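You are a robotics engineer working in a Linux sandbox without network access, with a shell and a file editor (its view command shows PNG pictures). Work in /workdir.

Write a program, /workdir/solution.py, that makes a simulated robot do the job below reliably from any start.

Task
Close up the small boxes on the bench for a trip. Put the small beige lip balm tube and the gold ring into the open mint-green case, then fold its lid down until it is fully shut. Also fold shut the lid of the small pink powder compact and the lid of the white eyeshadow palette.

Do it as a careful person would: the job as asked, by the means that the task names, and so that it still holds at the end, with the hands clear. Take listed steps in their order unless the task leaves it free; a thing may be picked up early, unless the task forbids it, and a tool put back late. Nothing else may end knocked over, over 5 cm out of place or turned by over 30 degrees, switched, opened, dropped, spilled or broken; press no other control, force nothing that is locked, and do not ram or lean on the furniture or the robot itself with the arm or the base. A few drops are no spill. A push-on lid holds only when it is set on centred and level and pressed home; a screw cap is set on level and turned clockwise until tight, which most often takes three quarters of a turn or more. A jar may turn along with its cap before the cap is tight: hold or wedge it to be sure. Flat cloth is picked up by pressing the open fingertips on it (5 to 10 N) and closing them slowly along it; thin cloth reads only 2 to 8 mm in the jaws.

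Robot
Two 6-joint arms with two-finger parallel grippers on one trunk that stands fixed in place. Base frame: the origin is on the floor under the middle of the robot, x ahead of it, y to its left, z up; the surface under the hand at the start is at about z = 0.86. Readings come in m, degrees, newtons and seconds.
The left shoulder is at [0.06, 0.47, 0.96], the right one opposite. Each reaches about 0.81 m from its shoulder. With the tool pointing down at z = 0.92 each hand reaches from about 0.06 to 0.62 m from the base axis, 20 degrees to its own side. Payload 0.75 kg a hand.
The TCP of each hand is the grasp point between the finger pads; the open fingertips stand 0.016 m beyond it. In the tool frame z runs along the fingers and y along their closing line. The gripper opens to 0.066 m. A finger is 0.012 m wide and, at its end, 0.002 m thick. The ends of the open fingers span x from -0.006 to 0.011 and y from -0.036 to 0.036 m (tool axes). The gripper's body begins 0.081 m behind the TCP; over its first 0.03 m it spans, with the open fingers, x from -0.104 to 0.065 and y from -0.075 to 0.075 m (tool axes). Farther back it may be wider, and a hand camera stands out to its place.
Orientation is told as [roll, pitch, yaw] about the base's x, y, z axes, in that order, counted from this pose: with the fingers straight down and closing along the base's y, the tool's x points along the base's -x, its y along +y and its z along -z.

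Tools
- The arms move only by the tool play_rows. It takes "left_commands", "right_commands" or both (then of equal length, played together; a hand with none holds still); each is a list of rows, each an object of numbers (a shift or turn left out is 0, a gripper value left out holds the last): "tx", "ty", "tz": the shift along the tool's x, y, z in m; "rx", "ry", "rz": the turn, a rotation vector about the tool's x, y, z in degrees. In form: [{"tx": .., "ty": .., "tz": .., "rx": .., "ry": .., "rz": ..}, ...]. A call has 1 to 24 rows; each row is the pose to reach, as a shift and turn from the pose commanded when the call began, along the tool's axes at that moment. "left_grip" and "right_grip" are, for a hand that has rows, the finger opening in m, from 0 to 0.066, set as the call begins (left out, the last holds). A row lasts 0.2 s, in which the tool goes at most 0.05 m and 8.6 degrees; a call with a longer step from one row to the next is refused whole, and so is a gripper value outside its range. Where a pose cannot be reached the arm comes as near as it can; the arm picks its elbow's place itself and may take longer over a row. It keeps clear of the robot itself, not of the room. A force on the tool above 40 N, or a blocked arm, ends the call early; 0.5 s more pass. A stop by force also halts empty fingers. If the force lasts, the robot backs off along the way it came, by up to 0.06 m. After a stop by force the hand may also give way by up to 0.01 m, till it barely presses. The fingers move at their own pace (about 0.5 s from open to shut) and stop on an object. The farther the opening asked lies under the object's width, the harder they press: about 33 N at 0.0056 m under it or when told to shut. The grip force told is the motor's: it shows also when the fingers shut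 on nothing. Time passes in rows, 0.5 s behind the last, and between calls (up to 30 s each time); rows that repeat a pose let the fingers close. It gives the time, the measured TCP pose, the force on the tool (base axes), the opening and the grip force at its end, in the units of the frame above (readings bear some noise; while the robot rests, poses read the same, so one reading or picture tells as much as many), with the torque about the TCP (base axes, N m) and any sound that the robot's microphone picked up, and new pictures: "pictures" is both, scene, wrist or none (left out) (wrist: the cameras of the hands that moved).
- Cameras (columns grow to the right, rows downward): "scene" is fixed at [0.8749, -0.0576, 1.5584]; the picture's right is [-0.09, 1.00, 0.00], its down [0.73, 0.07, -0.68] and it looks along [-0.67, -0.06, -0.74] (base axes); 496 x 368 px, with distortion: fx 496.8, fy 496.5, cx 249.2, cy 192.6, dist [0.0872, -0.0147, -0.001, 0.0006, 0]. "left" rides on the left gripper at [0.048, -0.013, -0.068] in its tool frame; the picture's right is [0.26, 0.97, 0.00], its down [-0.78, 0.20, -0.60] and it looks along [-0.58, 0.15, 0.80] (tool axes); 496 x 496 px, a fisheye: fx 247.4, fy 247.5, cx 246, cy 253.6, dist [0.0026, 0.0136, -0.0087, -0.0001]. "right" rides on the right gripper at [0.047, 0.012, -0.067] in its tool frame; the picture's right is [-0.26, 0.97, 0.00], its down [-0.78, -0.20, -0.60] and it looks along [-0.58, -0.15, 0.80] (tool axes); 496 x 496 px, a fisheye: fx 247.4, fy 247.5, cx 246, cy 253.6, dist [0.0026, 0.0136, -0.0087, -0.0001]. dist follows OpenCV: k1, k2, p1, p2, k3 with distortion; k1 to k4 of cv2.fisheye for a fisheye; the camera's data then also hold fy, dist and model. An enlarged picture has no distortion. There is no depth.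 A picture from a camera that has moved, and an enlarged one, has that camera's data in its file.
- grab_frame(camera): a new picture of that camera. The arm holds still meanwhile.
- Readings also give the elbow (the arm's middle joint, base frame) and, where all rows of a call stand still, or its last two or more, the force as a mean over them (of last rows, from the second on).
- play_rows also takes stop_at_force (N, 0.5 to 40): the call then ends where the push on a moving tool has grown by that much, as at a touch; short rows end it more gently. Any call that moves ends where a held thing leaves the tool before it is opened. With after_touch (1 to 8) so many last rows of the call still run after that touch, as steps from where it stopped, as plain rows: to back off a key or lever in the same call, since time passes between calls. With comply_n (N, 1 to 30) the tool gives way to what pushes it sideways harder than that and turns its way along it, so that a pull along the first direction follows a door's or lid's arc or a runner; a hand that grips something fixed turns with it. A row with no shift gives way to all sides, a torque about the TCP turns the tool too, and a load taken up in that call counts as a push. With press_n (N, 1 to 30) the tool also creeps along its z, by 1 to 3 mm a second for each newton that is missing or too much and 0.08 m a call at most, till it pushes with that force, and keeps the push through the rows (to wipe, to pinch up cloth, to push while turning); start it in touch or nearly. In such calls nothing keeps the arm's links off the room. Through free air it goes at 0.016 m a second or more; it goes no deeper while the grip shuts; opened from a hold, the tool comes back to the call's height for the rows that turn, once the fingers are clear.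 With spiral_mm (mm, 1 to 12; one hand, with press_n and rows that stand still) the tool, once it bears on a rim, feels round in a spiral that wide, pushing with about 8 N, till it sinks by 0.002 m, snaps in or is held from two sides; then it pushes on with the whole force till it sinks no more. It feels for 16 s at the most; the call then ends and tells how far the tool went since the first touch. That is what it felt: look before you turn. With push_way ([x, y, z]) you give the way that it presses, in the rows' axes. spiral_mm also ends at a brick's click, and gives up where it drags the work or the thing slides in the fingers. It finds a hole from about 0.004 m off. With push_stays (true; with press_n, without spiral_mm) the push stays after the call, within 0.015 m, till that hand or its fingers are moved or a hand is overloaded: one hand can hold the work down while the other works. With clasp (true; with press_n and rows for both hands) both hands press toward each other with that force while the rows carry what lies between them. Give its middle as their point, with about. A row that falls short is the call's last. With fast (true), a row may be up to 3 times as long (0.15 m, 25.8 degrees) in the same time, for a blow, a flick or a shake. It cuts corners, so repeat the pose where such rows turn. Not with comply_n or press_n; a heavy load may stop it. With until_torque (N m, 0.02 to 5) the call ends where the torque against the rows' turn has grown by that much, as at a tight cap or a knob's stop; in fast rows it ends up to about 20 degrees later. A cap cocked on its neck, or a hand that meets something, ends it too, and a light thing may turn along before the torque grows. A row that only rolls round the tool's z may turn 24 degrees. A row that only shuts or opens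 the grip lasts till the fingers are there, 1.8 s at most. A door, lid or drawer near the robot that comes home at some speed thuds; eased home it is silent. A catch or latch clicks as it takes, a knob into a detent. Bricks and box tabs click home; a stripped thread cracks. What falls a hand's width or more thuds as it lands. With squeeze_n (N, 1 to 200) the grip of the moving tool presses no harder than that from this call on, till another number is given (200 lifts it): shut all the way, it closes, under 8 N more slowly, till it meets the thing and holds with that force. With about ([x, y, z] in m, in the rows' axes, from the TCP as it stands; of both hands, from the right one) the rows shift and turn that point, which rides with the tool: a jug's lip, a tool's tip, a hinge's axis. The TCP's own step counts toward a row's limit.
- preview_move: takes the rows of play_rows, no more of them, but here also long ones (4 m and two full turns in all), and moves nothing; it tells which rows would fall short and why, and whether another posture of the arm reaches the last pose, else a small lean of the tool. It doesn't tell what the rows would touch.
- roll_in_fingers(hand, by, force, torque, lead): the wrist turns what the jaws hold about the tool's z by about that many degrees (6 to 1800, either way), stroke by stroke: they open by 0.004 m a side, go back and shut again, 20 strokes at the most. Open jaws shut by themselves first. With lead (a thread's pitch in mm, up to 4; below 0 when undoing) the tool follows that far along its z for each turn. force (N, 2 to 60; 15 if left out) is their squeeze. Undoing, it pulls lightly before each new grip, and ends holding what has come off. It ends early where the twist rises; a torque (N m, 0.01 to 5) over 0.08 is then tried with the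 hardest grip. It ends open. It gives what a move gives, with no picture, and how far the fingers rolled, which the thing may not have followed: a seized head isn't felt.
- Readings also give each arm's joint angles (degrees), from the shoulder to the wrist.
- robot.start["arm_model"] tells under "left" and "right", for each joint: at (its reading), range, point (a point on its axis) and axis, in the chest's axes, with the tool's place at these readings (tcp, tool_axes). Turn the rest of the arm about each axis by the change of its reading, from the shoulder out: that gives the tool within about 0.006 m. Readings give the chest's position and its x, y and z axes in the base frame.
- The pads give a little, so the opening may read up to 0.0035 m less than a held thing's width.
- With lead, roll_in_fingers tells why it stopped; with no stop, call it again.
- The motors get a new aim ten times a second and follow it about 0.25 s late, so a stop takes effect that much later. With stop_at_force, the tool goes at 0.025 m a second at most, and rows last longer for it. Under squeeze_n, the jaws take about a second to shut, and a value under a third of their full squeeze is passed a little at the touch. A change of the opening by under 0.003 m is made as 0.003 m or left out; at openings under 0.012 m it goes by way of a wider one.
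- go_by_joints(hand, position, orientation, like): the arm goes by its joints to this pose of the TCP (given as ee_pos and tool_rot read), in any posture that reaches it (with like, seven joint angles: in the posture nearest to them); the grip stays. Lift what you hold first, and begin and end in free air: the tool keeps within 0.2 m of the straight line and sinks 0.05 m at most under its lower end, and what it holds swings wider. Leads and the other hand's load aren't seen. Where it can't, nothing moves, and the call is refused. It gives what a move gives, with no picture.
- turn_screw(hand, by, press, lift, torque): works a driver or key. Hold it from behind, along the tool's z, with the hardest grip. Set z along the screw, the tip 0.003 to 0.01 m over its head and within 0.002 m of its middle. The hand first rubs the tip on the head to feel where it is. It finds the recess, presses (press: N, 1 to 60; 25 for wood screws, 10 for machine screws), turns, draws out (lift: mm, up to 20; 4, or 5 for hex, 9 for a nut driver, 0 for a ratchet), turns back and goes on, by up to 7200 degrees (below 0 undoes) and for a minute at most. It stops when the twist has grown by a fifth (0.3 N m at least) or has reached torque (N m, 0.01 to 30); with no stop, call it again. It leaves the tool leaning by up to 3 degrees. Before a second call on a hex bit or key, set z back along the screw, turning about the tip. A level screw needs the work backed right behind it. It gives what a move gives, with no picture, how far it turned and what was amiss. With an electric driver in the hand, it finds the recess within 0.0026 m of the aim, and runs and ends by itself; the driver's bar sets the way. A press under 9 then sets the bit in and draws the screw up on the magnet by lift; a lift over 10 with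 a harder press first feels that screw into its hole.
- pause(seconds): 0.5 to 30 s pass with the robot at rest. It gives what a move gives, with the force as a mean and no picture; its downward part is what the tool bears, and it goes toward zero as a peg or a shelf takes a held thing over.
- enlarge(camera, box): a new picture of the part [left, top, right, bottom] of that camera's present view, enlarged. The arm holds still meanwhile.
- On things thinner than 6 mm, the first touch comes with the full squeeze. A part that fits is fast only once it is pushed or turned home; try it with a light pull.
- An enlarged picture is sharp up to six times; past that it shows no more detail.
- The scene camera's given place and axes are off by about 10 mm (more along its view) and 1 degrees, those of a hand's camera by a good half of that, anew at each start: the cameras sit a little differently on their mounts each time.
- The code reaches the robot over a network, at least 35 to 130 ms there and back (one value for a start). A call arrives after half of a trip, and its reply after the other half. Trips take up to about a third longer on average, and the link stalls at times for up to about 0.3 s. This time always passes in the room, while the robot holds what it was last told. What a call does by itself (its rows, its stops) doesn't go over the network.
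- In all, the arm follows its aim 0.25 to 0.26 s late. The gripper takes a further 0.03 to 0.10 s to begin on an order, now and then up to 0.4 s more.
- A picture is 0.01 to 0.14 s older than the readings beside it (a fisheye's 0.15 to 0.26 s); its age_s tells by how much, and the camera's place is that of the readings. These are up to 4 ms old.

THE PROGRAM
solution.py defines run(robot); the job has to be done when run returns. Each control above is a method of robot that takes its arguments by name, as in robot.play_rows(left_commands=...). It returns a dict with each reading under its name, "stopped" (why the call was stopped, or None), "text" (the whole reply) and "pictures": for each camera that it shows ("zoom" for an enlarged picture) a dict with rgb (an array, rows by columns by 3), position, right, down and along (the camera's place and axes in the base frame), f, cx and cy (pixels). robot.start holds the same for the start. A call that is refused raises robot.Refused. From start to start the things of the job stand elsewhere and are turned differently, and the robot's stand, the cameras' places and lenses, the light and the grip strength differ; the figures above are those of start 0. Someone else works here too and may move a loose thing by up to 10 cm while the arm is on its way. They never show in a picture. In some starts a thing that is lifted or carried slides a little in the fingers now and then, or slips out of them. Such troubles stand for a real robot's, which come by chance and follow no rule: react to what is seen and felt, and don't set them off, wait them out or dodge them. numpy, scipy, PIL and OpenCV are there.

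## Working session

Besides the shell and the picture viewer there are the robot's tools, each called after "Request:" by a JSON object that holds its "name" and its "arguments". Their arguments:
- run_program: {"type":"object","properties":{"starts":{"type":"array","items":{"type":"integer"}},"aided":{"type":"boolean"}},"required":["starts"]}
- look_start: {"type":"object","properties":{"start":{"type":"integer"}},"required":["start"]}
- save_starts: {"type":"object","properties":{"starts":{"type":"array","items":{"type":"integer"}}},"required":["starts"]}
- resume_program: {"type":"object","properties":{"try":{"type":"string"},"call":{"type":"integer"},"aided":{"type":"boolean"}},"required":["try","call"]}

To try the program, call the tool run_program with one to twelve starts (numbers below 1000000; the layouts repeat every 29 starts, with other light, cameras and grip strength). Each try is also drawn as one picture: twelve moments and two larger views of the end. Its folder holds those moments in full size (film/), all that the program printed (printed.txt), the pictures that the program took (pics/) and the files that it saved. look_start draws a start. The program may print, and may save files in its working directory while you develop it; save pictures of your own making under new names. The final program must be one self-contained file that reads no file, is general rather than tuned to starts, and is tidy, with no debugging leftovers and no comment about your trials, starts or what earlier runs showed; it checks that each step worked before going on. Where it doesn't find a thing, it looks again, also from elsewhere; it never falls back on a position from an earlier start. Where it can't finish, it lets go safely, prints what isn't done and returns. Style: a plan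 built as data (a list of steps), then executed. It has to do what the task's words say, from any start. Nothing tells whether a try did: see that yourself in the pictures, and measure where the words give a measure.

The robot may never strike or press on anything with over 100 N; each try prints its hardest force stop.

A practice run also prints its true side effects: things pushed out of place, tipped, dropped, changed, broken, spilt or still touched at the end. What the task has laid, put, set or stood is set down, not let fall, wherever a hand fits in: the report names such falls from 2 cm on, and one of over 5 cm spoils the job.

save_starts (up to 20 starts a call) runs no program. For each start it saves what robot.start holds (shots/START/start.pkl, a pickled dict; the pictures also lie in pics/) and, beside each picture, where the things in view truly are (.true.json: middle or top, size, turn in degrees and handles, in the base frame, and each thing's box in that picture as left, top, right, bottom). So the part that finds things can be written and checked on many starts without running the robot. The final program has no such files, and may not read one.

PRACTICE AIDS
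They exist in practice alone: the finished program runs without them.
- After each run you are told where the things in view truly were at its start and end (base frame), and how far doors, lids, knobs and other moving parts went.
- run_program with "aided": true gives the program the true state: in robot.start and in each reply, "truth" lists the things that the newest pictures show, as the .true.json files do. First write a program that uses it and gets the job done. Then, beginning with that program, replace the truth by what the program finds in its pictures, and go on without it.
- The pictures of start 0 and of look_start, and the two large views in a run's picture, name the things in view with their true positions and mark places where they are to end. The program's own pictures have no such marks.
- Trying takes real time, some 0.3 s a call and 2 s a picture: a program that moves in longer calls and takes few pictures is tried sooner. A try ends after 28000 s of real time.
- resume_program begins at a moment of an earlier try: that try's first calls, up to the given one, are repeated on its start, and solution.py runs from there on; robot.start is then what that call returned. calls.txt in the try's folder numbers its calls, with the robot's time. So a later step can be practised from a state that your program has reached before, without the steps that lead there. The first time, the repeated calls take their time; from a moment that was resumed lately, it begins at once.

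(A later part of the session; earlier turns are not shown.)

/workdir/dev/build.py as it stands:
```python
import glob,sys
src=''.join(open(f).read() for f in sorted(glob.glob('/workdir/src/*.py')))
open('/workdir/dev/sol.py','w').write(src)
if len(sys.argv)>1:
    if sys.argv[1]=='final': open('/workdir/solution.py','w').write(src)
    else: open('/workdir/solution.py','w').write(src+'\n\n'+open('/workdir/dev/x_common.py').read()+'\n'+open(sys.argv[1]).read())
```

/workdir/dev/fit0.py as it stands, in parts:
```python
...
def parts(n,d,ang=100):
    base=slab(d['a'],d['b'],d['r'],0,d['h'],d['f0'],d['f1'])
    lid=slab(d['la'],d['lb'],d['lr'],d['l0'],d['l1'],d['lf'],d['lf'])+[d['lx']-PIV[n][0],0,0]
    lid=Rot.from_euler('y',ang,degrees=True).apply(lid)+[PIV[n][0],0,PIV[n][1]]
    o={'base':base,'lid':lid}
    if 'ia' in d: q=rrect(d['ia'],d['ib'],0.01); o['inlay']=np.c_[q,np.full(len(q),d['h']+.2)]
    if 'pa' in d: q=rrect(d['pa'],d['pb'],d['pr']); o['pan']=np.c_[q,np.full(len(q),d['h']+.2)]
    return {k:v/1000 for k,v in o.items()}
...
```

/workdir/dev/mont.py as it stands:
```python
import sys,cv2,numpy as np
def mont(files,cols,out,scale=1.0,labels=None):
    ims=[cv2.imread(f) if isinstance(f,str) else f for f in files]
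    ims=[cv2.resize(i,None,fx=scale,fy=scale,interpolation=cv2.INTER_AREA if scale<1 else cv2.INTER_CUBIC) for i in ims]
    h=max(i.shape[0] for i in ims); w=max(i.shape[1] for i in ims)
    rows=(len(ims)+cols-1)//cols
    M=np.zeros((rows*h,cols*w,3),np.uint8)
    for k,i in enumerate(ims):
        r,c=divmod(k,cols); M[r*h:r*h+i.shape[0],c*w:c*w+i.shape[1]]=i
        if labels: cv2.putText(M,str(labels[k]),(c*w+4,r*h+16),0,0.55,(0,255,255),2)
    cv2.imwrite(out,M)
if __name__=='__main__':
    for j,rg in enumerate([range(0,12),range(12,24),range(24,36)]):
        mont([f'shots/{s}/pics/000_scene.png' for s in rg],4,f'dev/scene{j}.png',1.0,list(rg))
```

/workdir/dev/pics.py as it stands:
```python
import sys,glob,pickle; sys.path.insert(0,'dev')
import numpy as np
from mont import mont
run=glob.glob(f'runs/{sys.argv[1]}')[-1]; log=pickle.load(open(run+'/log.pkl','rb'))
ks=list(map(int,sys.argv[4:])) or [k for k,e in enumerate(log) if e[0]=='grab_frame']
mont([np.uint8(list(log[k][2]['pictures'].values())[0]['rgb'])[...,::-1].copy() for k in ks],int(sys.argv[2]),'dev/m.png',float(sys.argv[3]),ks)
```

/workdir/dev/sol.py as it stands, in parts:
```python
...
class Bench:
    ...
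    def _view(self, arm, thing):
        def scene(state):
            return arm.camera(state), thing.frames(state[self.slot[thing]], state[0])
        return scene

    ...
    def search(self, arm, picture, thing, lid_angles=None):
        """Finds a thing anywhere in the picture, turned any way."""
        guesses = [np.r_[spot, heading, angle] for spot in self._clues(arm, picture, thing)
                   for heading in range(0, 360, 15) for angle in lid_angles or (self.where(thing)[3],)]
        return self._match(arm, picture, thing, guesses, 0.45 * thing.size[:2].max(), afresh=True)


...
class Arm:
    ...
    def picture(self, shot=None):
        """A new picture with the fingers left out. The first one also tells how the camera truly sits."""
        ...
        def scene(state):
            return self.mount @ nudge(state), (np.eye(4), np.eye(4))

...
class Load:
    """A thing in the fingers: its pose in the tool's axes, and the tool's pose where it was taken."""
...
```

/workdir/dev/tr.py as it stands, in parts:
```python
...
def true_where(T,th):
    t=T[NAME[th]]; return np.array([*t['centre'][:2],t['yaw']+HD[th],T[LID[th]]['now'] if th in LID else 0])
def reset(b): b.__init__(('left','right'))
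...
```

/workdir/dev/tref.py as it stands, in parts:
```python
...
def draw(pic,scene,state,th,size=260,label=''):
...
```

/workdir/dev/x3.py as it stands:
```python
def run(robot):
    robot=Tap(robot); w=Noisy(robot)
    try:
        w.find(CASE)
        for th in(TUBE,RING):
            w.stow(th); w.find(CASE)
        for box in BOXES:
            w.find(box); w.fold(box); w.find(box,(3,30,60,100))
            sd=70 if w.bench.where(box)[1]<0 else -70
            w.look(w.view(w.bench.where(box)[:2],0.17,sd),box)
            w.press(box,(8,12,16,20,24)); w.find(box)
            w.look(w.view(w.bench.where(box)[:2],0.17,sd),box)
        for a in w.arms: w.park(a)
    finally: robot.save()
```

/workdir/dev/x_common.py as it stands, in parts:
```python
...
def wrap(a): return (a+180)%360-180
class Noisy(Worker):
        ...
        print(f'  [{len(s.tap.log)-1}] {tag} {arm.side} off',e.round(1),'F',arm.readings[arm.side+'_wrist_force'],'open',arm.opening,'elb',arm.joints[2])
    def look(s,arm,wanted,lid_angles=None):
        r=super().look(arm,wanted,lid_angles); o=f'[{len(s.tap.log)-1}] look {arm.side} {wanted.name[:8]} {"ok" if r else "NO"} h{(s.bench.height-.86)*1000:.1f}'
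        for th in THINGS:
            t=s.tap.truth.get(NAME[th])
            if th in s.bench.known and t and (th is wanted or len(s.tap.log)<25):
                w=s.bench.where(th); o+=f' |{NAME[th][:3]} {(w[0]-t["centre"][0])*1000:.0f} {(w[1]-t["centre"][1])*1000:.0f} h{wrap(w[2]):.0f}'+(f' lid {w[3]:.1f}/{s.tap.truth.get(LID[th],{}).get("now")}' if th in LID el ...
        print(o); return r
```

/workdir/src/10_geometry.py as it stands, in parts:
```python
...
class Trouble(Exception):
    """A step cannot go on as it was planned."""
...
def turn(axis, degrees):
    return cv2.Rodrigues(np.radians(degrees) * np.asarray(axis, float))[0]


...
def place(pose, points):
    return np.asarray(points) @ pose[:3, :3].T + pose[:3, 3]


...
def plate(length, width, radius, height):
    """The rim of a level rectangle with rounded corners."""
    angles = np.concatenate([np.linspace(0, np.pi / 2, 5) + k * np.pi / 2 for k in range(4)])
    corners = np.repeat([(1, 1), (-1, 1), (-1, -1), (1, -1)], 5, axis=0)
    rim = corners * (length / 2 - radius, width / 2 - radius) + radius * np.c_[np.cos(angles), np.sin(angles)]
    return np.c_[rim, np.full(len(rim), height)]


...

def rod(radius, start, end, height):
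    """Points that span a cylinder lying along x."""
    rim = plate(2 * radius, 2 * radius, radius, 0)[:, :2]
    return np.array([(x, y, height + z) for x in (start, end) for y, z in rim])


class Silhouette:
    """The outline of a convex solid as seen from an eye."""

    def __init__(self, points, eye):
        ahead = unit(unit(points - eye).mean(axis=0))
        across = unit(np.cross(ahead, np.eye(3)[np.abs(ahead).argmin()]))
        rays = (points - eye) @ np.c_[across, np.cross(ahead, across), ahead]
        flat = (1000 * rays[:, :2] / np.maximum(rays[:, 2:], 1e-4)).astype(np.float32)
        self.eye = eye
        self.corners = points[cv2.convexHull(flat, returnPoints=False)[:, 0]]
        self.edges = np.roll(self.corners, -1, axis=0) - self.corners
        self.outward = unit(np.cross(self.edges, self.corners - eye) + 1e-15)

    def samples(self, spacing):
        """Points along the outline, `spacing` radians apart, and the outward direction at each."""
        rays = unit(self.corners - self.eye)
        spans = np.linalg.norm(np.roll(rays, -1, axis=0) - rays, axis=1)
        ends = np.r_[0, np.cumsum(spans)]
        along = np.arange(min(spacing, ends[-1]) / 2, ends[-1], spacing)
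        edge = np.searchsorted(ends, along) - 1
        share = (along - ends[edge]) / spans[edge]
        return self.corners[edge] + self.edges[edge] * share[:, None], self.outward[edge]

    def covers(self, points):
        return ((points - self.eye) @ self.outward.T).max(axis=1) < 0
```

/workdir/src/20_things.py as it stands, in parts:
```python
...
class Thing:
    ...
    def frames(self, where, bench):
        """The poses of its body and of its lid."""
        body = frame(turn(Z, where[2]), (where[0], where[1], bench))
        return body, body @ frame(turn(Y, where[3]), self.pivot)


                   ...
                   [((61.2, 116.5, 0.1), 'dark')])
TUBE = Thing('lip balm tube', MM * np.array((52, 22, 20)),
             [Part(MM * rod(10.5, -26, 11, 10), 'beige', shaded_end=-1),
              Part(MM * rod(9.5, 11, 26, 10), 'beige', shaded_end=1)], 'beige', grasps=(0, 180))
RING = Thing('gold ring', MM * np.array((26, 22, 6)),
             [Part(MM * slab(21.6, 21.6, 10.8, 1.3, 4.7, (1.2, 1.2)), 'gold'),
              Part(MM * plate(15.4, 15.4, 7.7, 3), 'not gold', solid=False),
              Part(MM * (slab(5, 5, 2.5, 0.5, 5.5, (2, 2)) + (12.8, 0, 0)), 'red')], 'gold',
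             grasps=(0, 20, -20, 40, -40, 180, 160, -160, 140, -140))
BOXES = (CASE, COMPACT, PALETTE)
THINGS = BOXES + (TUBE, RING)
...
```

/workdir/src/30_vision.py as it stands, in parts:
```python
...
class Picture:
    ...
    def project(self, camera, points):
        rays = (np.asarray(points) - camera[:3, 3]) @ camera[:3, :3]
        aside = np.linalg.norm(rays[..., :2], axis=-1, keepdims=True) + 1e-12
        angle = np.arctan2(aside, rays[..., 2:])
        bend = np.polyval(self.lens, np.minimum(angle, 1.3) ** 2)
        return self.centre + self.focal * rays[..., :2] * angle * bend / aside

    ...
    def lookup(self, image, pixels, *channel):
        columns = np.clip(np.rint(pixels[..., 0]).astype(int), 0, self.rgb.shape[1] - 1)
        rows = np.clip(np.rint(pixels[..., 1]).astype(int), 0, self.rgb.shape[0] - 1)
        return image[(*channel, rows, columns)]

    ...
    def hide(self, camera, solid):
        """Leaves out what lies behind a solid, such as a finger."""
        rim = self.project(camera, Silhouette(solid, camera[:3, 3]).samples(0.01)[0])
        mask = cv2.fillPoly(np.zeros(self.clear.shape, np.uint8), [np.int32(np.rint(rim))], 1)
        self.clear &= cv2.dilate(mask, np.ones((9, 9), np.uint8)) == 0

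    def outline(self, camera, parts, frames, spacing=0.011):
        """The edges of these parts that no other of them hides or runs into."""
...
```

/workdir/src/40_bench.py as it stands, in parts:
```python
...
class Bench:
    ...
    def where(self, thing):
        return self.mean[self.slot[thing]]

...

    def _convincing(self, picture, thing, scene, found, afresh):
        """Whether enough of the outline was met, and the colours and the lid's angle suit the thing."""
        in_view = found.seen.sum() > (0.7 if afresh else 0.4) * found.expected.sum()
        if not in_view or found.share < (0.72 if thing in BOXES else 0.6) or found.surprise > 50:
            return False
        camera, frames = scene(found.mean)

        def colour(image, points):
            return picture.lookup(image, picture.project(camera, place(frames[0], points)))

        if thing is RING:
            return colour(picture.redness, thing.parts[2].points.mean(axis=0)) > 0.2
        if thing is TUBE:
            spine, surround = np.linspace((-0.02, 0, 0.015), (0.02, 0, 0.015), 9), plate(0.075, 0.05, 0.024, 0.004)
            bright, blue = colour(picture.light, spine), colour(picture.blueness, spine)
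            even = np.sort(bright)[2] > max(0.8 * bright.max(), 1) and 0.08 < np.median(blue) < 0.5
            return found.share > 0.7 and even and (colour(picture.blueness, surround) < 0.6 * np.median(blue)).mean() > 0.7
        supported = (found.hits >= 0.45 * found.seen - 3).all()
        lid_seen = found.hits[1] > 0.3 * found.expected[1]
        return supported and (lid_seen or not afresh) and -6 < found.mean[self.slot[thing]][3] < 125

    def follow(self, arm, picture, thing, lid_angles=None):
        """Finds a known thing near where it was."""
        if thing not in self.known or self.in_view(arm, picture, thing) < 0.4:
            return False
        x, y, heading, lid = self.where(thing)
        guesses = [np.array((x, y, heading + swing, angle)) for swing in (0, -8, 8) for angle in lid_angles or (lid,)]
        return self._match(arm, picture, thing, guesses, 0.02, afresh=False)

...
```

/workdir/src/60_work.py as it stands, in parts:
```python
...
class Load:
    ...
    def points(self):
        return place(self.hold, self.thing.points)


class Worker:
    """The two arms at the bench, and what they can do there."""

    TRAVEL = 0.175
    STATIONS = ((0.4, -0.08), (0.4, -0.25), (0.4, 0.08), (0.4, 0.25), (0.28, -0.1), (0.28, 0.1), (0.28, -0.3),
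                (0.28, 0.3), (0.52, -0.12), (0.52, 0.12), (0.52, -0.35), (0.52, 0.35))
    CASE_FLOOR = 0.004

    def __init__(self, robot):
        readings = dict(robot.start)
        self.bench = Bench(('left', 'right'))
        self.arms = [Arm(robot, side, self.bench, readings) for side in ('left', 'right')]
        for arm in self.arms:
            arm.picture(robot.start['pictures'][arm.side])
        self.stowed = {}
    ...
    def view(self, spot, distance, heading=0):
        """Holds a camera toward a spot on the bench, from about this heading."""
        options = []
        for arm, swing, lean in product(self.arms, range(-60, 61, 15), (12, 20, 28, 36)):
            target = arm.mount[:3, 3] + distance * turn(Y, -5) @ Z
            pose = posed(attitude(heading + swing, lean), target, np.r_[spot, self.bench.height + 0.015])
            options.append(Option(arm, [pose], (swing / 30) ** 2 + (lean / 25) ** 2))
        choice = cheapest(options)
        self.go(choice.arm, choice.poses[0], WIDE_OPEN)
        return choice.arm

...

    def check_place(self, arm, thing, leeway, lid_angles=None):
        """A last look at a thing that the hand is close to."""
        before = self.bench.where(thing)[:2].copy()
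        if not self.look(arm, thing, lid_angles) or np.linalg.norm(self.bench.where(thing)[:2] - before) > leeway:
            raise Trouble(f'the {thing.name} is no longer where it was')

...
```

View /workdir/dev/m.png

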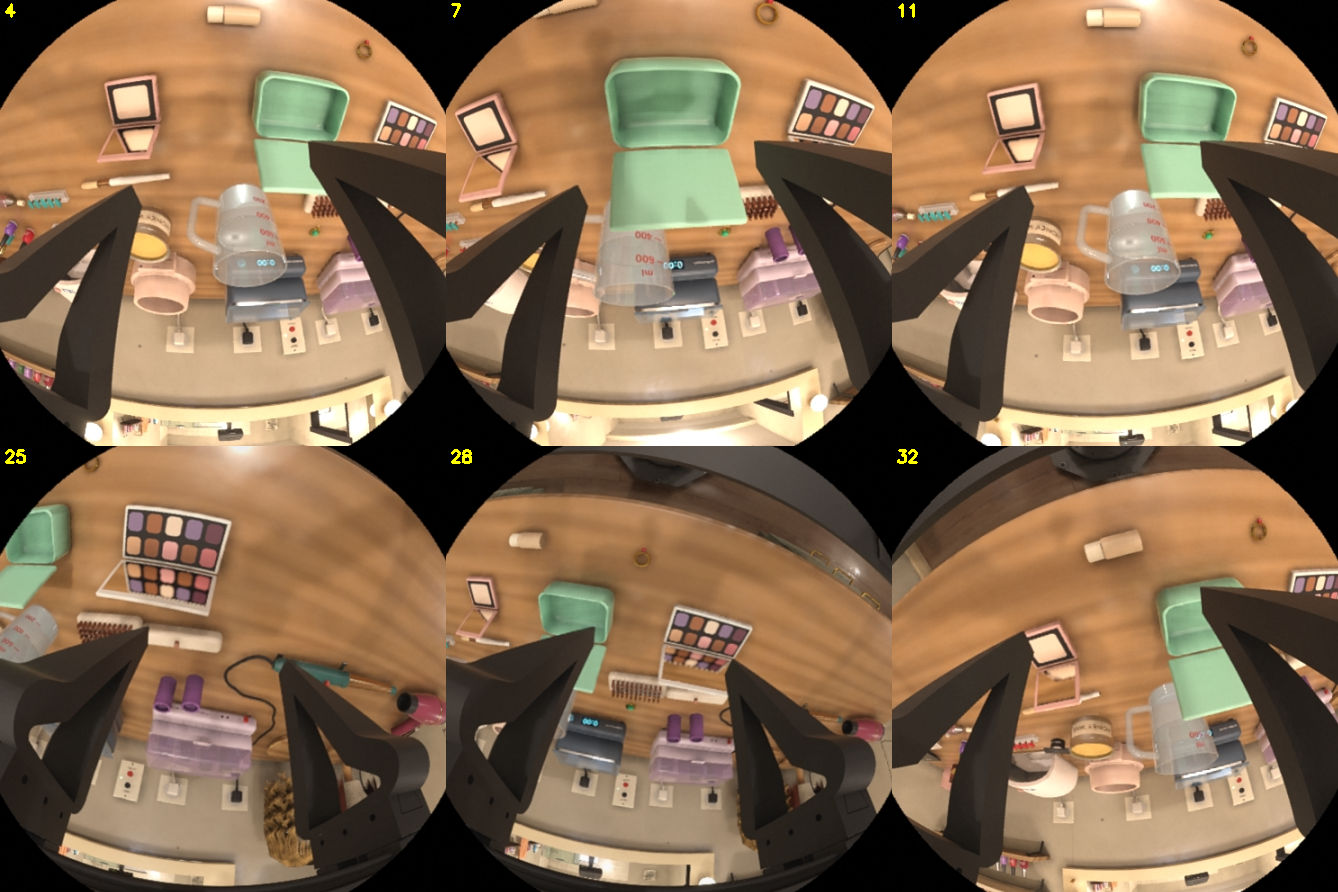

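```bash
cd /workdir && python3 - <<'EOF'
p='dev/x_common.py'; s=open(p).read()
s=s.replace("        r=super().look(arm,wanted,lid_angles);","""        b=s.bench; st=dict(side=arm.side,mean=b.mean.copy(),cov=b.cov.copy(),known=[THINGS.index(t) for t in b.known],wanted=THINGS.index(wanted),lids=lid_angles,jp=arm.joints_at_picture,load=arm.load and (THINGS.index(arm.load.thing),arm.load.hold))
        r=super().look(arm,wanted,lid_angles); s.tap.log[-1][2]['state']=st;""")
open(p,'w').write(s)
EOF
cat > dev/tt.py <<'EOF'
import sys; sys.path.insert(0,'dev')
from tref import *
th=sol.TUBE; rows=[]
for run in sys.argv[1:]:
    for k,b,arm,shot,T in frames(run):
        reset(b); pic=arm.picture(shot); w=true_where(T,th); b.dbg=[]; b.search(arm,pic,th); reset(b); scene=b._view(arm,th)
        for f in b.dbg:
            if f.share<0.6 or f.seen.sum()<0.7*f.expected.sum(): continue
            good=np.linalg.norm((f.mean[b.slot[th]]-w)[:2])<0.045 and abs(wrap((f.mean[b.slot[th]]-w)[2],180))<15
            cam,fr=scene(f.mean); col=lambda im,p: pic.lookup(im,pic.project(cam,sol.place(fr[0],p)))
            spine=np.linspace((-0.02,0,0.015),(0.02,0,0.015),9); sur=sol.plate(0.075,0.05,0.024,0.004)
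            rows.append(dict(good=good,run=run[5:],k=k,share=f.share,n=f.seen.sum(),sp=np.array([col(i,spine) for i in(pic.redness,pic.blueness,pic.light)]),su=np.array([col(i,sur) for i in(pic.redness,pic.blueness,pic.light)]),im=draw(pic,scene,f.mean,th,150,f'{run[13:]} {k} {f.share:.2f}')))
pickle.dump(rows,open(f'/tmp/tt{len(sys.argv)}.pkl','wb'))
EOF
export OMP_NUM_THREADS=1 OPENBLAS_NUM_THREADS=1; python3 dev/tt.py runs/007_start{0,3,5,7} & python3 dev/tt.py runs/007_start{11,16,18,22} runs/008_start3; wait
cat > dev/tt2.py <<'EOF'
import pickle,numpy as np,glob
np.set_printoptions(linewidth=220,suppress=True,precision=2)
R=sum((pickle.load(open(f,'rb')) for f in glob.glob('/tmp/tt*.pkl')),[])
def feat(r):
    sp,su=r['sp'],r['su']; m=np.median(sp,axis=1)
    return dict(share=r['share'],red=m[0],blue=m[1],light=m[2],even=np.sort(sp[2])[1]/sp[2].max(),bluesp=np.sort(sp[1])[-2]-np.sort(sp[1])[1],
      s_light_lo=np.sort(su[2])[2],s_light_hi=np.sort(su[2])[-2]/m[2],s_blue=np.sort(su[1])[-3]-m[1],s_bsd=np.sort(su[1])[-2]-np.sort(su[1])[1],s_rsd=np.sort(su[0])[-2]-np.sort(su[0])[1],s_red=np.median(su[0]))
G=[feat(r) for r in R if r['good']]; B=[feat(r) for r in R if not r['good']]
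print(len(G),len(B))
for k in G[0]: print(k.ljust(11),np.percentile([g[k] for g in G],(0,2,10,50,90,98,100)),'   ',np.percentile([g[k] for g in B],(0,2,10,50,90,98,100)))
for r in R:
    if r['run'].startswith('008') and r['k'] in(11,32): print(r['good'],r['k'],{k:round(float(v),2) for k,v in feat(r).items()})
EOF
python3 dev/tt2.py
```

```text
87 102
share       [0.61 0.63 0.65 0.77 0.87 0.93 0.97]     [0.6  0.6  0.6  0.65 0.74 0.78 0.84]
red         [-0.3  -0.28 -0.27 -0.18 -0.11 -0.08 -0.08]     [-0.3  -0.28 -0.26 -0.11 -0.05  0.1   0.12]
blue        [0.12 0.13 0.14 0.2  0.29 0.38 0.39]     [0.07 0.15 0.17 0.29 0.45 0.49 0.52]
light       [1.18 1.3  1.43 1.66 1.77 1.85 1.85]     [0.79 0.82 1.05 1.33 1.77 1.83 1.89]
even        [0.76 0.77 0.82 0.9  0.96 0.98 1.  ]     [0.16 0.24 0.34 0.64 0.96 0.99 0.99]
bluesp      [0.01 0.01 0.02 0.07 0.12 0.15 0.19]     [0.   0.01 0.01 0.12 0.44 0.45 0.5 ]
s_light_lo  [0.42 0.68 0.79 0.93 1.01 1.05 1.06]     [0.28 0.3  0.41 0.63 0.88 0.95 1.02]
s_light_hi  [0.64 0.65 0.66 0.79 1.11 1.17 1.18]     [0.64 0.71 0.8  0.99 1.32 1.57 2.25]
s_blue      [-0.31 -0.3  -0.21 -0.12 -0.01  0.11  0.11]     [-0.31 -0.29 -0.22 -0.01  0.08  0.18  0.25]
s_bsd       [0.03 0.03 0.05 0.14 0.33 0.42 0.43]     [0.14 0.18 0.24 0.31 0.41 0.46 0.57]
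s_rsd       [0.02 0.02 0.03 0.11 0.29 0.32 0.33]     [0.08 0.09 0.13 0.25 0.32 0.36 0.38]
s_red       [-0.05 -0.04 -0.01  0.02  0.04  0.06  0.07]     [-0.21 -0.12 -0.02  0.    0.04  0.06  0.13]
True 11 {'share': 0.64, 'red': -0.18, 'blue': 0.14, 'light': 1.51, 'even': 0.83, 'bluesp': 0.12, 's_light_lo': 0.96, 's_light_hi': 1.18, 's_blue': 0.11, 's_bsd': 0.27, 's_rsd': 0.33, 's_red': -0.04}
True 11 {'share': 0.64, 'red': -0.17, 'blue': 0.14, 'light': 1.49, 'even': 0.82, 'bluesp': 0.11, 's_light_lo': 0.96, 's_light_hi': 1.13, 's_blue': 0.11, 's_bsd': 0.23, 's_rsd': 0.28, 's_red': -0.04}
False 11 {'share': 0.83, 'red': -0.1, 'blue': 0.49, 'light': 1.27, 'even': 0.49, 'bluesp': 0.37, 's_light_lo': 0.53, 's_light_hi': 1.07, 's_blue': -0.21, 's_bsd': 0.36, 's_rsd': 0.21, 's_red': 0.02}
True 32 {'share': 0.92, 'red': -0.08, 'blue': 0.13, 'light': 1.3, 'even': 0.77, 'bluesp': 0.07, 's_light_lo': 0.79, 's_light_hi': 0.82, 's_blue': -0.1, 's_bsd': 0.1, 's_rsd': 0.05, 's_red': 0.03}
True 32 {'share': 0.69, 'red': -0.08, 'blue': 0.13, 'light': 1.3, 'even': 0.76, 'bluesp': 0.07, 's_light_lo': 0.77, 's_light_hi': 0.81, 's_blue': -0.1, 's_bsd': 0.11, 's_rsd': 0.05, 's_red': 0.03}
```

```bash
cd /workdir && cat >> dev/tt2.py <<'EOF'
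import sys; sys.path.insert(0,'dev')
from mont import mont
def wood(r):
    sp,su=r['sp'],r['su']; m=np.median(sp,axis=1)
    return ((su[1]<m[1]-0.05)&(su[0]>m[0]+0.04)).mean()
def ok(r): f=feat(r); return f['even']>0.7 and f['bluesp']<0.22 and 0.08<f['blue']<0.45 and f['light']>1.1 and f['share']>0.7
print('good',np.sort([wood(r) for r in R if r['good'] and ok(r)])); print('bad',sorted([(round(float(wood(r)),2),round(float(r['share']),2),int(r['n'])) for r in R if not r['good'] and ok(r)]))
mont([r['im'] for r in R if not r['good'] and ok(r)]+[r['im'] for r in R if r['good'] and ok(r) and wood(r)<0.8],10,'dev/m.png')
EOF
python3 dev/tt2.py | tail -3
```

```text
good [0.45 0.65 0.8  0.85 0.85 0.85 0.85 0.85 0.85 0.85 0.85 0.85 0.85 0.85 0.85 0.85 0.85 0.9  0.9  0.9  0.9  0.9  0.9  0.9  0.9  0.9  0.9  0.9  0.95 0.95 1.   1.   1.   1.   1.   1.   1.   1.   1.   1.   1.   1.   1.
 1.   1.   1.   1.   1.   1.   1.   1.   1.   1.   1.   1.   1.   1.   1.   1.   1.   1.   1.  ]
bad [(0.2, 0.76, 55), (0.4, 0.78, 55), (0.45, 0.74, 54), (0.5, 0.71, 51), (0.5, 0.78, 54), (0.65, 0.72, 39), (0.65, 0.74, 47), (0.85, 0.73, 37), (0.85, 0.75, 36)]
```

View /workdir/dev/m.png

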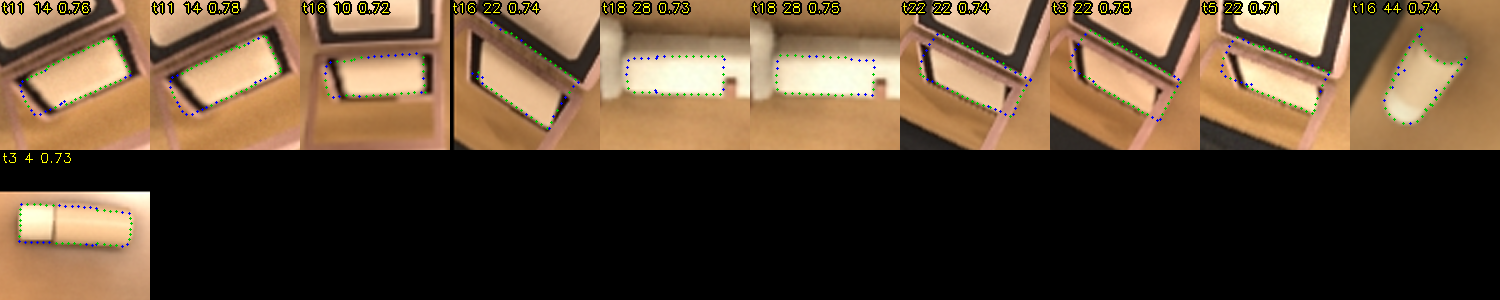

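```bash
cd /workdir && python3 - <<'EOF'
p='src/40_bench.py'; s=open(p).read()
a=s.index('    def _convincing('); b=s.index('    def follow(')
s=s[:a]+'''    def _convincing(self, picture, thing, scene, found, afresh):
        """Whether enough of the outline was met, and the colours and the lid's angle suit the thing."""
        in_view = found.seen.sum() > (0.7 if afresh else 0.4) * found.expected.sum()
        if not in_view or found.share < (0.72 if thing in BOXES else 0.6) or found.surprise > 50:
            return False
        camera, frames = scene(found.mean)

        def colours(points):
            pixels = picture.project(camera, place(frames[0], points))
            return [picture.lookup(image, pixels) for image in (picture.redness, picture.blueness, picture.light)]

        if thing is RING:
            return colours(thing.parts[2].points.mean(axis=0))[0] > 0.2
        if thing is TUBE:
            red, blue, light = np.sort(colours(np.linspace((-0.02, 0, 0.015), (0.02, 0, 0.015), 9)))
            plain = light[1] > 0.7 * light[-1] and light[4] > 1.1 and blue[-2] - blue[1] < 0.22 and 0.06 < blue[4] < 0.45
            red_around, blue_around, _ = colours(plate(0.075, 0.05, 0.024, 0.004))
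            on_wood = ((red_around > red[4] + 0.04) & (blue_around < blue[4] - 0.05)).mean() > 0.7
            return plain and (not afresh or on_wood and found.share > 0.76)
        supported = (found.hits >= 0.45 * found.seen - 3).all()
        lid_seen = found.hits[1] > 0.3 * found.expected[1]
        return supported and (lid_seen or not afresh) and -6 < found.mean[self.slot[thing]][3] < 125

'''+s[b:]
open(p,'w').write(s)
p='src/60_work.py'; s=open(p).read()
a=s.index('    def look('); b=s.index('    def check_place(')
s=s[:a]+'''    def look(self, arm, wanted, lid_angles=None, around=False):
        """Takes a picture and brings the bench up to date; gives the picture if it shows the wanted thing."""
        picture, bench, held = arm.picture(), self.bench, arm.load and arm.load.thing
        if held:
            picture.hide(arm.mount, arm.load.points)
        seen = bench.follow(arm, picture, wanted, lid_angles) or bench.search(arm, picture, wanted, lid_angles)
        for thing in THINGS:
            if thing not in (wanted, held, *self.stowed) and not bench.follow(arm, picture, thing):
                if around and thing not in bench.known:
                    bench.search(arm, picture, thing)
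        return picture if seen else None

    def find(self, thing, lid_angles=None):
        """Looks at a thing from near by, and over the whole bench if it isn't there; gives arm and picture."""
        heading, stations = (0, 25, -25)[self.attempt % 3], self.STATIONS
        if thing in self.bench.known:
            last = self.bench.where(thing)[:2].copy()
            stations = [None, last, *sorted(stations, key=lambda spot: np.linalg.norm(spot - last))]
        for spot in stations:
            if spot is None or self.look(self.view(spot, 0.27, heading), thing, lid_angles, around=True):
                arm = self.view(self.bench.where(thing)[:2], 0.21, heading)
                picture = self.look(arm, thing, lid_angles, around=True)
                if picture:
                    return arm, picture
        raise Trouble(f'the {thing.name} is not to be seen')

'''+s[b:]
s=s.replace("turn(Y, -5) @ Z","turn(Y, -10) @ Z")
a=s.index('    STATIONS'); b=s.index('    CASE_FLOOR')
s=s[:a]+'''    STATIONS = ((0.38, -0.08), (0.38, 0.1), (0.42, -0.26), (0.42, 0.26), (0.27, -0.1), (0.27, 0.12), (0.5, -0.08),
                (0.5, 0.1), (0.28, -0.3), (0.28, 0.32), (0.54, -0.36), (0.54, 0.36))
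'''+s[b:]
open(p,'w').write(s)
p='dev/x_common.py'; s=open(p).read()
s=s.replace("def look(s,arm,wanted,lid_angles=None):","def look(s,arm,wanted,lid_angles=None,around=False):").replace("super().look(arm,wanted,lid_angles)","super().look(arm,wanted,lid_angles,around)").replace("(th is wanted or len(s.tap.log)<25)","(th is wanted or THINGS.index(th) not in st['known'])")
open(p,'w').write(s)
EOF
python3 dev/build.py dev/x3.py
```

```text
(no output)
```

Request:
{"name": "run_program", "arguments": {"starts": [3], "aided": true}}

```text
start 3: the program crashed; ended at 34 s after 17 calls; force stops 0; side effects: none; picture: runs/009_start3/film.png
truly, at the start (base frame, m): lip balm tube middle [0.3, -0.082, 0.87], turned -90.0 degrees; denture case middle [0.4, 0.0, 0.88], turned -90.0 degrees; ring middle [0.308, 0.08, 0.863], turned -90.0 degrees; denture case lid middle [0.448, 0.0, 0.938], turned to 100.0 degrees (shut 0.0, open 105.0); pink powder compact lid middle [0.439, -0.2, 0.901], turned to 100.0 degrees (shut 0.0, open 115.0); white eyeshadow palette lid middle [0.444, 0.2, 0.905], turned to 100.0 degrees (shut 0.0, open 115.0); powder compact middle [0.4, -0.2, 0.865], turned -90.0 degrees; eyeshadow palette middle [0.4, 0.2, 0.865], turned -90.0 degrees; measuring jug middle [0.568, -0.07, 0.925], turned -120.0 degrees; straightening brush middle [0.549, 0.175, 0.877], turned -84.0 degrees; straightening brush switch middle [0.544, 0.23, 0.89], slid to 0.0 (shut 0.0, open 0.012); gel brush middle [0.525, -0.245, 0.865], turned -86.0 degrees; honey wax tin middle [0.621, -0.244, 0.89], turned -110.0 degrees; pendant middle [0.655, 0.11, 0.864], turned 82.0 degrees
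truly, at the end (base frame, m): lip balm tube middle [0.3, -0.082, 0.87], turned -90.0 degrees; denture case middle [0.4, 0.0, 0.88], turned -90.0 degrees; ring middle [0.308, 0.08, 0.863], turned -90.0 degrees; denture case lid middle [0.448, 0.0, 0.938], turned to 100.0 degrees (shut 0.0, open 105.0); pink powder compact lid middle [0.439, -0.2, 0.901], turned to 100.0 degrees (shut 0.0, open 115.0); white eyeshadow palette lid middle [0.444, 0.2, 0.905], turned to 100.0 degrees (shut 0.0, open 115.0); powder compact middle [0.4, -0.2, 0.865], turned -90.0 degrees; measuring jug middle [0.568, -0.07, 0.925], turned -120.0 degrees; eyeshadow palette middle [0.4, 0.2, 0.865], turned -90.0 degrees; straightening brush middle [0.549, 0.175, 0.877], turned -84.0 degrees; honey wax tin middle [0.621, -0.244, 0.89], turned -110.0 degrees; curling wand middle [0.545, 0.535, 0.877], turned 93.0 degrees; straightening brush switch middle [0.544, 0.23, 0.89], slid to 0.0 (shut 0.0, open 0.012); pendant middle [0.655, 0.11, 0.864], turned 82.0 degrees; nail tip stand middle [0.55, -0.42, 0.873], turned -90.0 degrees
truly, parts that move: denture case lid turns from 0 (shut) to 105 (open) degrees: 100 at the start, 100 to 100 on the way, 100 at the end; pink powder compact lid turns from 0 (shut) to 115 (open) degrees: 100 at the start, 100 to 100 on the way, 100 at the end; white eyeshadow palette lid turns from 0 (shut) to 115 (open) degrees: 100 at the start, 100 to 100 on the way, 100 at the end; straightening brush switch slides from 0 (shut) to 12 (open) mm: 0 at the start, 0 to 0 on the way, 0 at the end
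[4] look right mint-gre ok h-0.1 |den 1 -4 h-0 lid 99.4/100.0 |pow 0 -4 h-0 lid 100.7/100.0 |lip 1 -3 h-90 |rin 4 -4 h177
[7] look right mint-gre ok h1.5 |den -4 -4 h0 lid 99.3/100.0
[11] look right lip balm ok h2.6 |lip -5 -6 h-90
[15] look right lip balm ok h2.5 |lip -5 -6 h-90
[17] look right lip balm NO h2.5 |lip -5 -6 h-90
Traceback (most recent call last):
  File "solution.py", line 1100, in run
    w.stow(th); w.find(CASE)
    ~~~~~~^^^^
  File "solution.py", line 985, in stow
    arm, lean = self.pick(thing)
                ~~~~~~~~~^^^^^^^
  File "solution.py", line 951, in pick
    self.check_place(arm, thing, 0.012)
    ~~~~~~~~~~~~~~~~^^^^^^^^^^^^^^^^^^^
  File "solution.py", line 910, in check_place
    raise Trouble(f'the {thing.name} is no longer where it was')
<run_path>.Trouble: the lip balm tube is no longer where it was
```

```bash
cd /workdir && cat > dev/rl.py <<'EOF'
"""replay single looks: rl.py RUN k [k..] ; draws the picture with all hypotheses' best and prints their numbers"""
import sys; sys.path.insert(0,'dev')
from tref import *
from mont import mont
def looks(run,ks=None):
    for k,b,arm,shot,T in frames(run):
        log=looks.cache.setdefault(run,None) or pickle.load(open(run+'/log.pkl','rb')); looks.cache[run]=log
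        st=log[k][2].get('state')
        if st is None or (ks and k not in ks): continue
        b.mean,b.cov,b.known=st['mean'].copy(),st['cov'].copy(),{sol.THINGS[i] for i in st['known']}; arm.joints_at_picture=st['jp']
        pic=arm.picture(shot); arm.load=st['load'] and sol.Load(sol.THINGS[st['load'][0]],st['load'][1],None)
        yield k,b,arm,pic,T,st
    looks.cache.clear()
looks.cache={}
if __name__=='__main__':
    ims=[]
    for spec in sys.argv[1:]:
        r,ks=spec.split(':')
        for k,b,arm,pic,T,st in looks(glob.glob('runs/'+r)[-1],list(map(int,ks.split(',')))):
            th=sol.THINGS[st['wanted']]
            if arm.load: pic.hide(arm.mount,arm.load.points)
            m0=b.mean.copy(); b.dbg=[]; vis=b.in_view(arm,pic,th); ok=b.follow(arm,pic,th,st['lids']); scene=b._view(arm,th)
            print(spec,k,th.name,'vis %.2f'%vis,ok,[(round(float(f.share),2),f.hits.tolist(),f.seen.tolist(),f.expected.tolist(),round(float(f.surprise),1),(f.mean-m0)[b.slot[th]].round(3).tolist()) for f in b.dbg])
            im=np.uint8(pic.rgb[...,::-1]).copy(); cam,fr=scene(m0)
            for p in pic.outline(cam,th.parts,fr).pixels: cv2.circle(im,tuple(np.int32(p)),1,(0,0,255),-1)
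            ims+=[im,draw(pic,scene,max(b.dbg,key=lambda f:f.evidence).mean if b.dbg else m0,th,496,f'{r} {k}')]
    mont(ims,4,'dev/m.png',0.8)
EOF
python3 dev/rl.py 009_start3:15,17
```

```text
009_start3:15,17 15 lip balm tube vis 1.00 True [(0.77, [47, 32], [66, 36], [66, 36], 0.1, [-0.001, 0.001, 0.031, 0.0])]
009_start3:15,17 17 lip balm tube vis 1.00 False [(0.6, [38, 45], [87, 52], [87, 52], 0.2, [0.0, 0.001, -0.075, 0.0])]
```

View /workdir/dev/m.png

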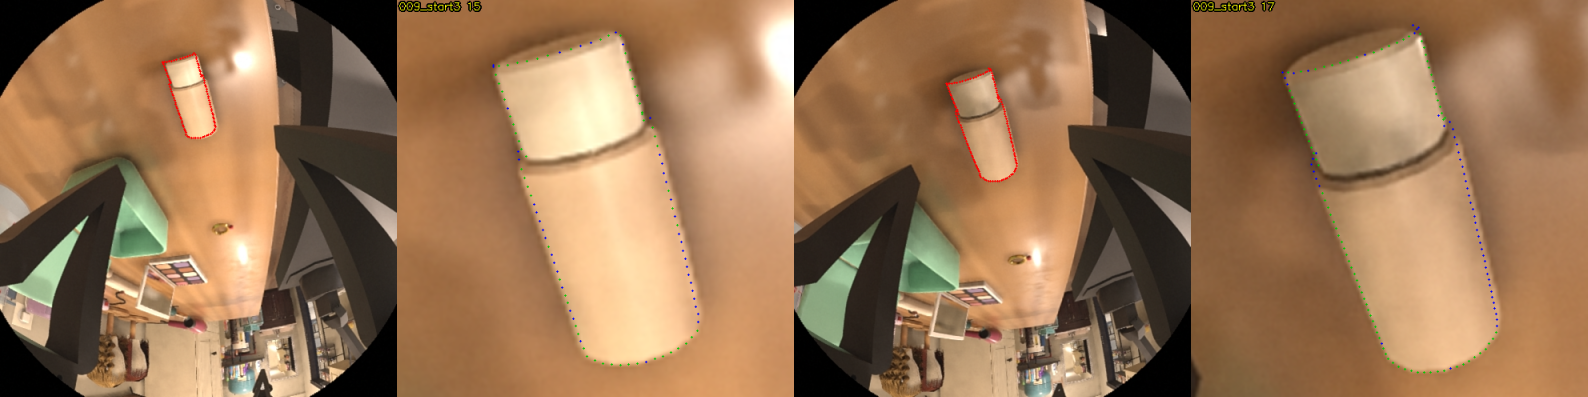

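```bash
cd /workdir && python3 - <<'EOF'
p='src/10_geometry.py'; s=open(p).read()
a=s.index('def rod('); b=s.index('class Silhouette')
s=s[:a]+'''def rod(width, depth, start, end, height):
    """Points that span a round or oval rod lying along x."""
    angles = np.linspace(0, 2 * np.pi, 20, endpoint=False)
    return np.array([(x, width / 2 * np.cos(angle), height + depth / 2 * np.sin(angle))
                     for x in (start, end) for angle in angles])


'''+s[b:]
open(p,'w').write(s)
p='src/20_things.py'; s=open(p).read()
s=s.replace("rod(10.5, -26, 11, 10)","rod(22.8, 20, -26, 11, 10)").replace("rod(9.5, 11, 26, 10)","rod(19.4, 19.4, 11, 26, 10)").replace("(52, 22, 20)","(52, 23, 20)")
open(p,'w').write(s)
p='src/40_bench.py'; s=open(p).read()
s=s.replace("light[4] > 1.1 and","light[4] > 0.9 and")
open(p,'w').write(s)
EOF
python3 dev/build.py dev/x3.py; python3 dev/rl.py 009_start3:11,15,17
```

```text
009_start3:11,15,17 11 lip balm tube vis 1.00 True [(0.9, [37, 20], [42, 21], [42, 21], 0.3, [-0.001, 0.001, 0.004, 0.0])]
009_start3:11,15,17 15 lip balm tube vis 1.00 True [(0.84, [57, 29], [67, 35], [67, 35], 0.3, [-0.0, 0.002, 0.214, 0.0])]
009_start3:11,15,17 17 lip balm tube vis 1.00 True [(0.64, [50, 37], [87, 48], [87, 48], 0.8, [0.001, 0.001, 0.263, 0.0])]
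```

Request:
{"name": "run_program", "arguments": {"starts": [3], "aided": true}}

```text
start 3: the program crashed; ended at 51 s after 28 calls; force stops 0; side effects: lip balm is still touched; picture: runs/010_start3/film.png
truly, at the start (base frame, m): lip balm tube middle [0.3, -0.082, 0.87], turned -90.0 degrees; denture case middle [0.4, 0.0, 0.88], turned -90.0 degrees; ring middle [0.308, 0.08, 0.863], turned -90.0 degrees; denture case lid middle [0.448, 0.0, 0.938], turned to 100.0 degrees (shut 0.0, open 105.0); pink powder compact lid middle [0.439, -0.2, 0.901], turned to 100.0 degrees (shut 0.0, open 115.0); white eyeshadow palette lid middle [0.444, 0.2, 0.905], turned to 100.0 degrees (shut 0.0, open 115.0); powder compact middle [0.4, -0.2, 0.865], turned -90.0 degrees; eyeshadow palette middle [0.4, 0.2, 0.865], turned -90.0 degrees; measuring jug middle [0.568, -0.07, 0.925], turned -120.0 degrees; straightening brush middle [0.549, 0.175, 0.877], turned -84.0 degrees; straightening brush switch middle [0.544, 0.23, 0.89], slid to 0.0 (shut 0.0, open 0.012); gel brush middle [0.525, -0.245, 0.865], turned -86.0 degrees; honey wax tin middle [0.621, -0.244, 0.89], turned -110.0 degrees; pendant middle [0.655, 0.11, 0.864], turned 82.0 degrees
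truly, at the end (base frame, m): lip balm tube middle [0.328, 0.019, 0.935], turned 180.0 degrees; denture case middle [0.4, 0.0, 0.88], turned -90.0 degrees; ring middle [0.308, 0.08, 0.863], turned -90.0 degrees; denture case lid middle [0.448, 0.0, 0.938], turned to 100.0 degrees (shut 0.0, open 105.0); pink powder compact lid middle [0.439, -0.2, 0.901], turned to 100.0 degrees (shut 0.0, open 115.0); white eyeshadow palette lid middle [0.444, 0.2, 0.905], turned to 100.0 degrees (shut 0.0, open 115.0); eyeshadow palette middle [0.4, 0.2, 0.865], turned -90.0 degrees; powder compact middle [0.4, -0.2, 0.865], turned -90.0 degrees; measuring jug middle [0.568, -0.07, 0.925], turned -120.0 degrees; straightening brush middle [0.549, 0.175, 0.877], turned -84.0 degrees; straightening brush switch middle [0.544, 0.23, 0.89], slid to 0.0 (shut 0.0, open 0.012); gel brush middle [0.525, -0.245, 0.865], turned -86.0 degrees; pendant middle [0.655, 0.11, 0.864], turned 82.0 degrees; curling wand middle [0.545, 0.535, 0.877], turned 93.0 degrees; honey wax tin middle [0.621, -0.244, 0.89], turned -110.0 degrees; heated roller middle [0.67, 0.22, 0.891], turned -90.0 degrees
truly, parts that move: denture case lid turns from 0 (shut) to 105 (open) degrees: 100 at the start, 100 to 100 on the way, 100 at the end; pink powder compact lid turns from 0 (shut) to 115 (open) degrees: 100 at the start, 100 to 100 on the way, 100 at the end; white eyeshadow palette lid turns from 0 (shut) to 115 (open) degrees: 100 at the start, 100 to 100 on the way, 100 at the end; straightening brush switch slides from 0 (shut) to 12 (open) mm: 0 at the start, 0 to 0 on the way, 0 at the end; ultrasonic start button slides from 0 (shut) to 3 (open) mm: -0 at the start, -0 to -0 on the way, -0 at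 the end
[4] look right mint-gre ok h-0.3 |den -2 -4 h-0 lid 100.0/100.0 |pow -3 -4 h-0 lid 101.2/100.0 |lip -2 -4 h-90 |rin 1 -4 h177
[7] look right mint-gre ok h-0.1 |den -4 -6 h-0 lid 100.0/100.0
[11] look right lip balm ok h0.2 |lip -4 -6 h-91
[15] look right lip balm ok h-0.6 |lip -4 -6 h-90
[17] look right lip balm ok h-0.8 |lip -4 -6 h-90
  [22] down right off [ 1.3 -0.   5.2] F [-3.7, -4.3, 8.3] open 0.0491 elb 99.7
  [27] porch right off [-70.2   1.7  19.6] F [-8.7, -18.5, -4.6] open 0.022 elb 70.5
[28] look right mint-gre NO h-0.8 |den -3 -6 h-1 lid 100.0/100.0
Traceback (most recent call last):
  File "solution.py", line 1101, in run
    w.stow(th); w.find(CASE)
    ~~~~~~^^^^
  File "solution.py", line 990, in stow
    self.check_place(arm, CASE, 0.03)
    ~~~~~~~~~~~~~~~~^^^^^^^^^^^^^^^^^
  File "solution.py", line 911, in check_place
    raise Trouble(f'the {thing.name} is no longer where it was')
<run_path>.Trouble: the mint-green case is no longer where it was
```

```bash
cd /workdir && python3 dev/rl.py 010_start3:17,28; python3 - <<'EOF'
import pickle
log=pickle.load(open('/workdir/runs/010_start3/log.pkl','rb'))
for k,(n,kw,r) in enumerate(log):
    if k>=16 and n=='play_rows':
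        rows=kw['right_commands']; print(k,len(rows),{a:round(b,4) for a,b in rows[-1].items()},{a:b for a,b in kw.items() if 'comm' not in a and a!='push_way'},r['right_ee_pos'],r['right_wrist_force'],r['right_opening'],r['right_finger_force'])
EOF
```

```text
010_start3:17,28 17 lip balm tube vis 1.00 True [(0.66, [50, 41], [88, 49], [88, 49], 0.1, [0.001, 0.001, 0.069, 0.0])]
010_start3:17,28 28 mint-green case vis 0.16 False []
16 4 {'tx': 0.0104, 'ty': 0.0031, 'tz': 0.0374, 'rx': -0.6983, 'ry': 0.623, 'rz': -0.2671} {} [0.2989, -0.0811, 0.9029] [1.8, 3.3, 6.0] 0.0661 0.0
18 4 {} {'right_grip': 0.049} [0.2976, -0.0803, 0.9018] [-1.4, -1.1, 5.2] 0.049 0.0
19 2 {'tx': 0.0054, 'ty': -0.0024, 'tz': 0.019, 'rx': 0.1963, 'ry': 0.0781, 'rz': -0.064} {} [0.2994, -0.0795, 0.8827] [1.8, 2.9, 5.6] 0.049 0.2
20 1 {'tx': 0.0018, 'ty': -0.0004, 'tz': 0.0002, 'rx': 0.0422, 'ry': 0.0759, 'rz': 0.1305} {} [0.3003, -0.0817, 0.881] [2.1, 3.9, 4.6] 0.049 0.0
21 8 {} {'press_n': 3} [0.301, -0.0813, 0.8793] [-7.4, -7.7, 7.3] 0.0491 0.6
22 8 {} {'press_n': 3} [0.301, -0.0813, 0.8792] [-3.7, -4.3, 8.3] 0.0491 0.2
23 4 {} {'squeeze_n': 15, 'right_grip': 0.0} [0.2969, -0.0809, 0.879] [-3.7, -2.0, 9.0] 0.022 13.0
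24 4 {} {'right_grip': 0.0} [0.297, -0.0809, 0.879] [-3.0, -1.4, 9.1] 0.022 13.2
25 4 {'tx': -0.0108, 'ty': 0.001, 'tz': -0.0444, 'rx': -0.1137, 'ry': -0.0545, 'rz': -0.1329} {} [0.298, -0.0845, 0.9019] [-1.0, -0.4, -8.6] 0.022 13.6
26 2 {'tx': -0.0083, 'ty': 0.0021, 'tz': -0.0216, 'rx': 0.7465, 'ry': -2.0476, 'rz': -0.3814} {} [0.2977, -0.0824, 0.9253] [-0.8, -1.2, -8.5] 0.022 13.2
27 14 {'tx': -0.0949, 'ty': -0.0297, 'tz': 0.0236, 'rx': 10.7698, 'ry': -8.312, 'rz': 89.4801} {} [0.3302, 0.0156, 0.9428] [-8.7, -18.5, -4.6] 0.022 13.1
```

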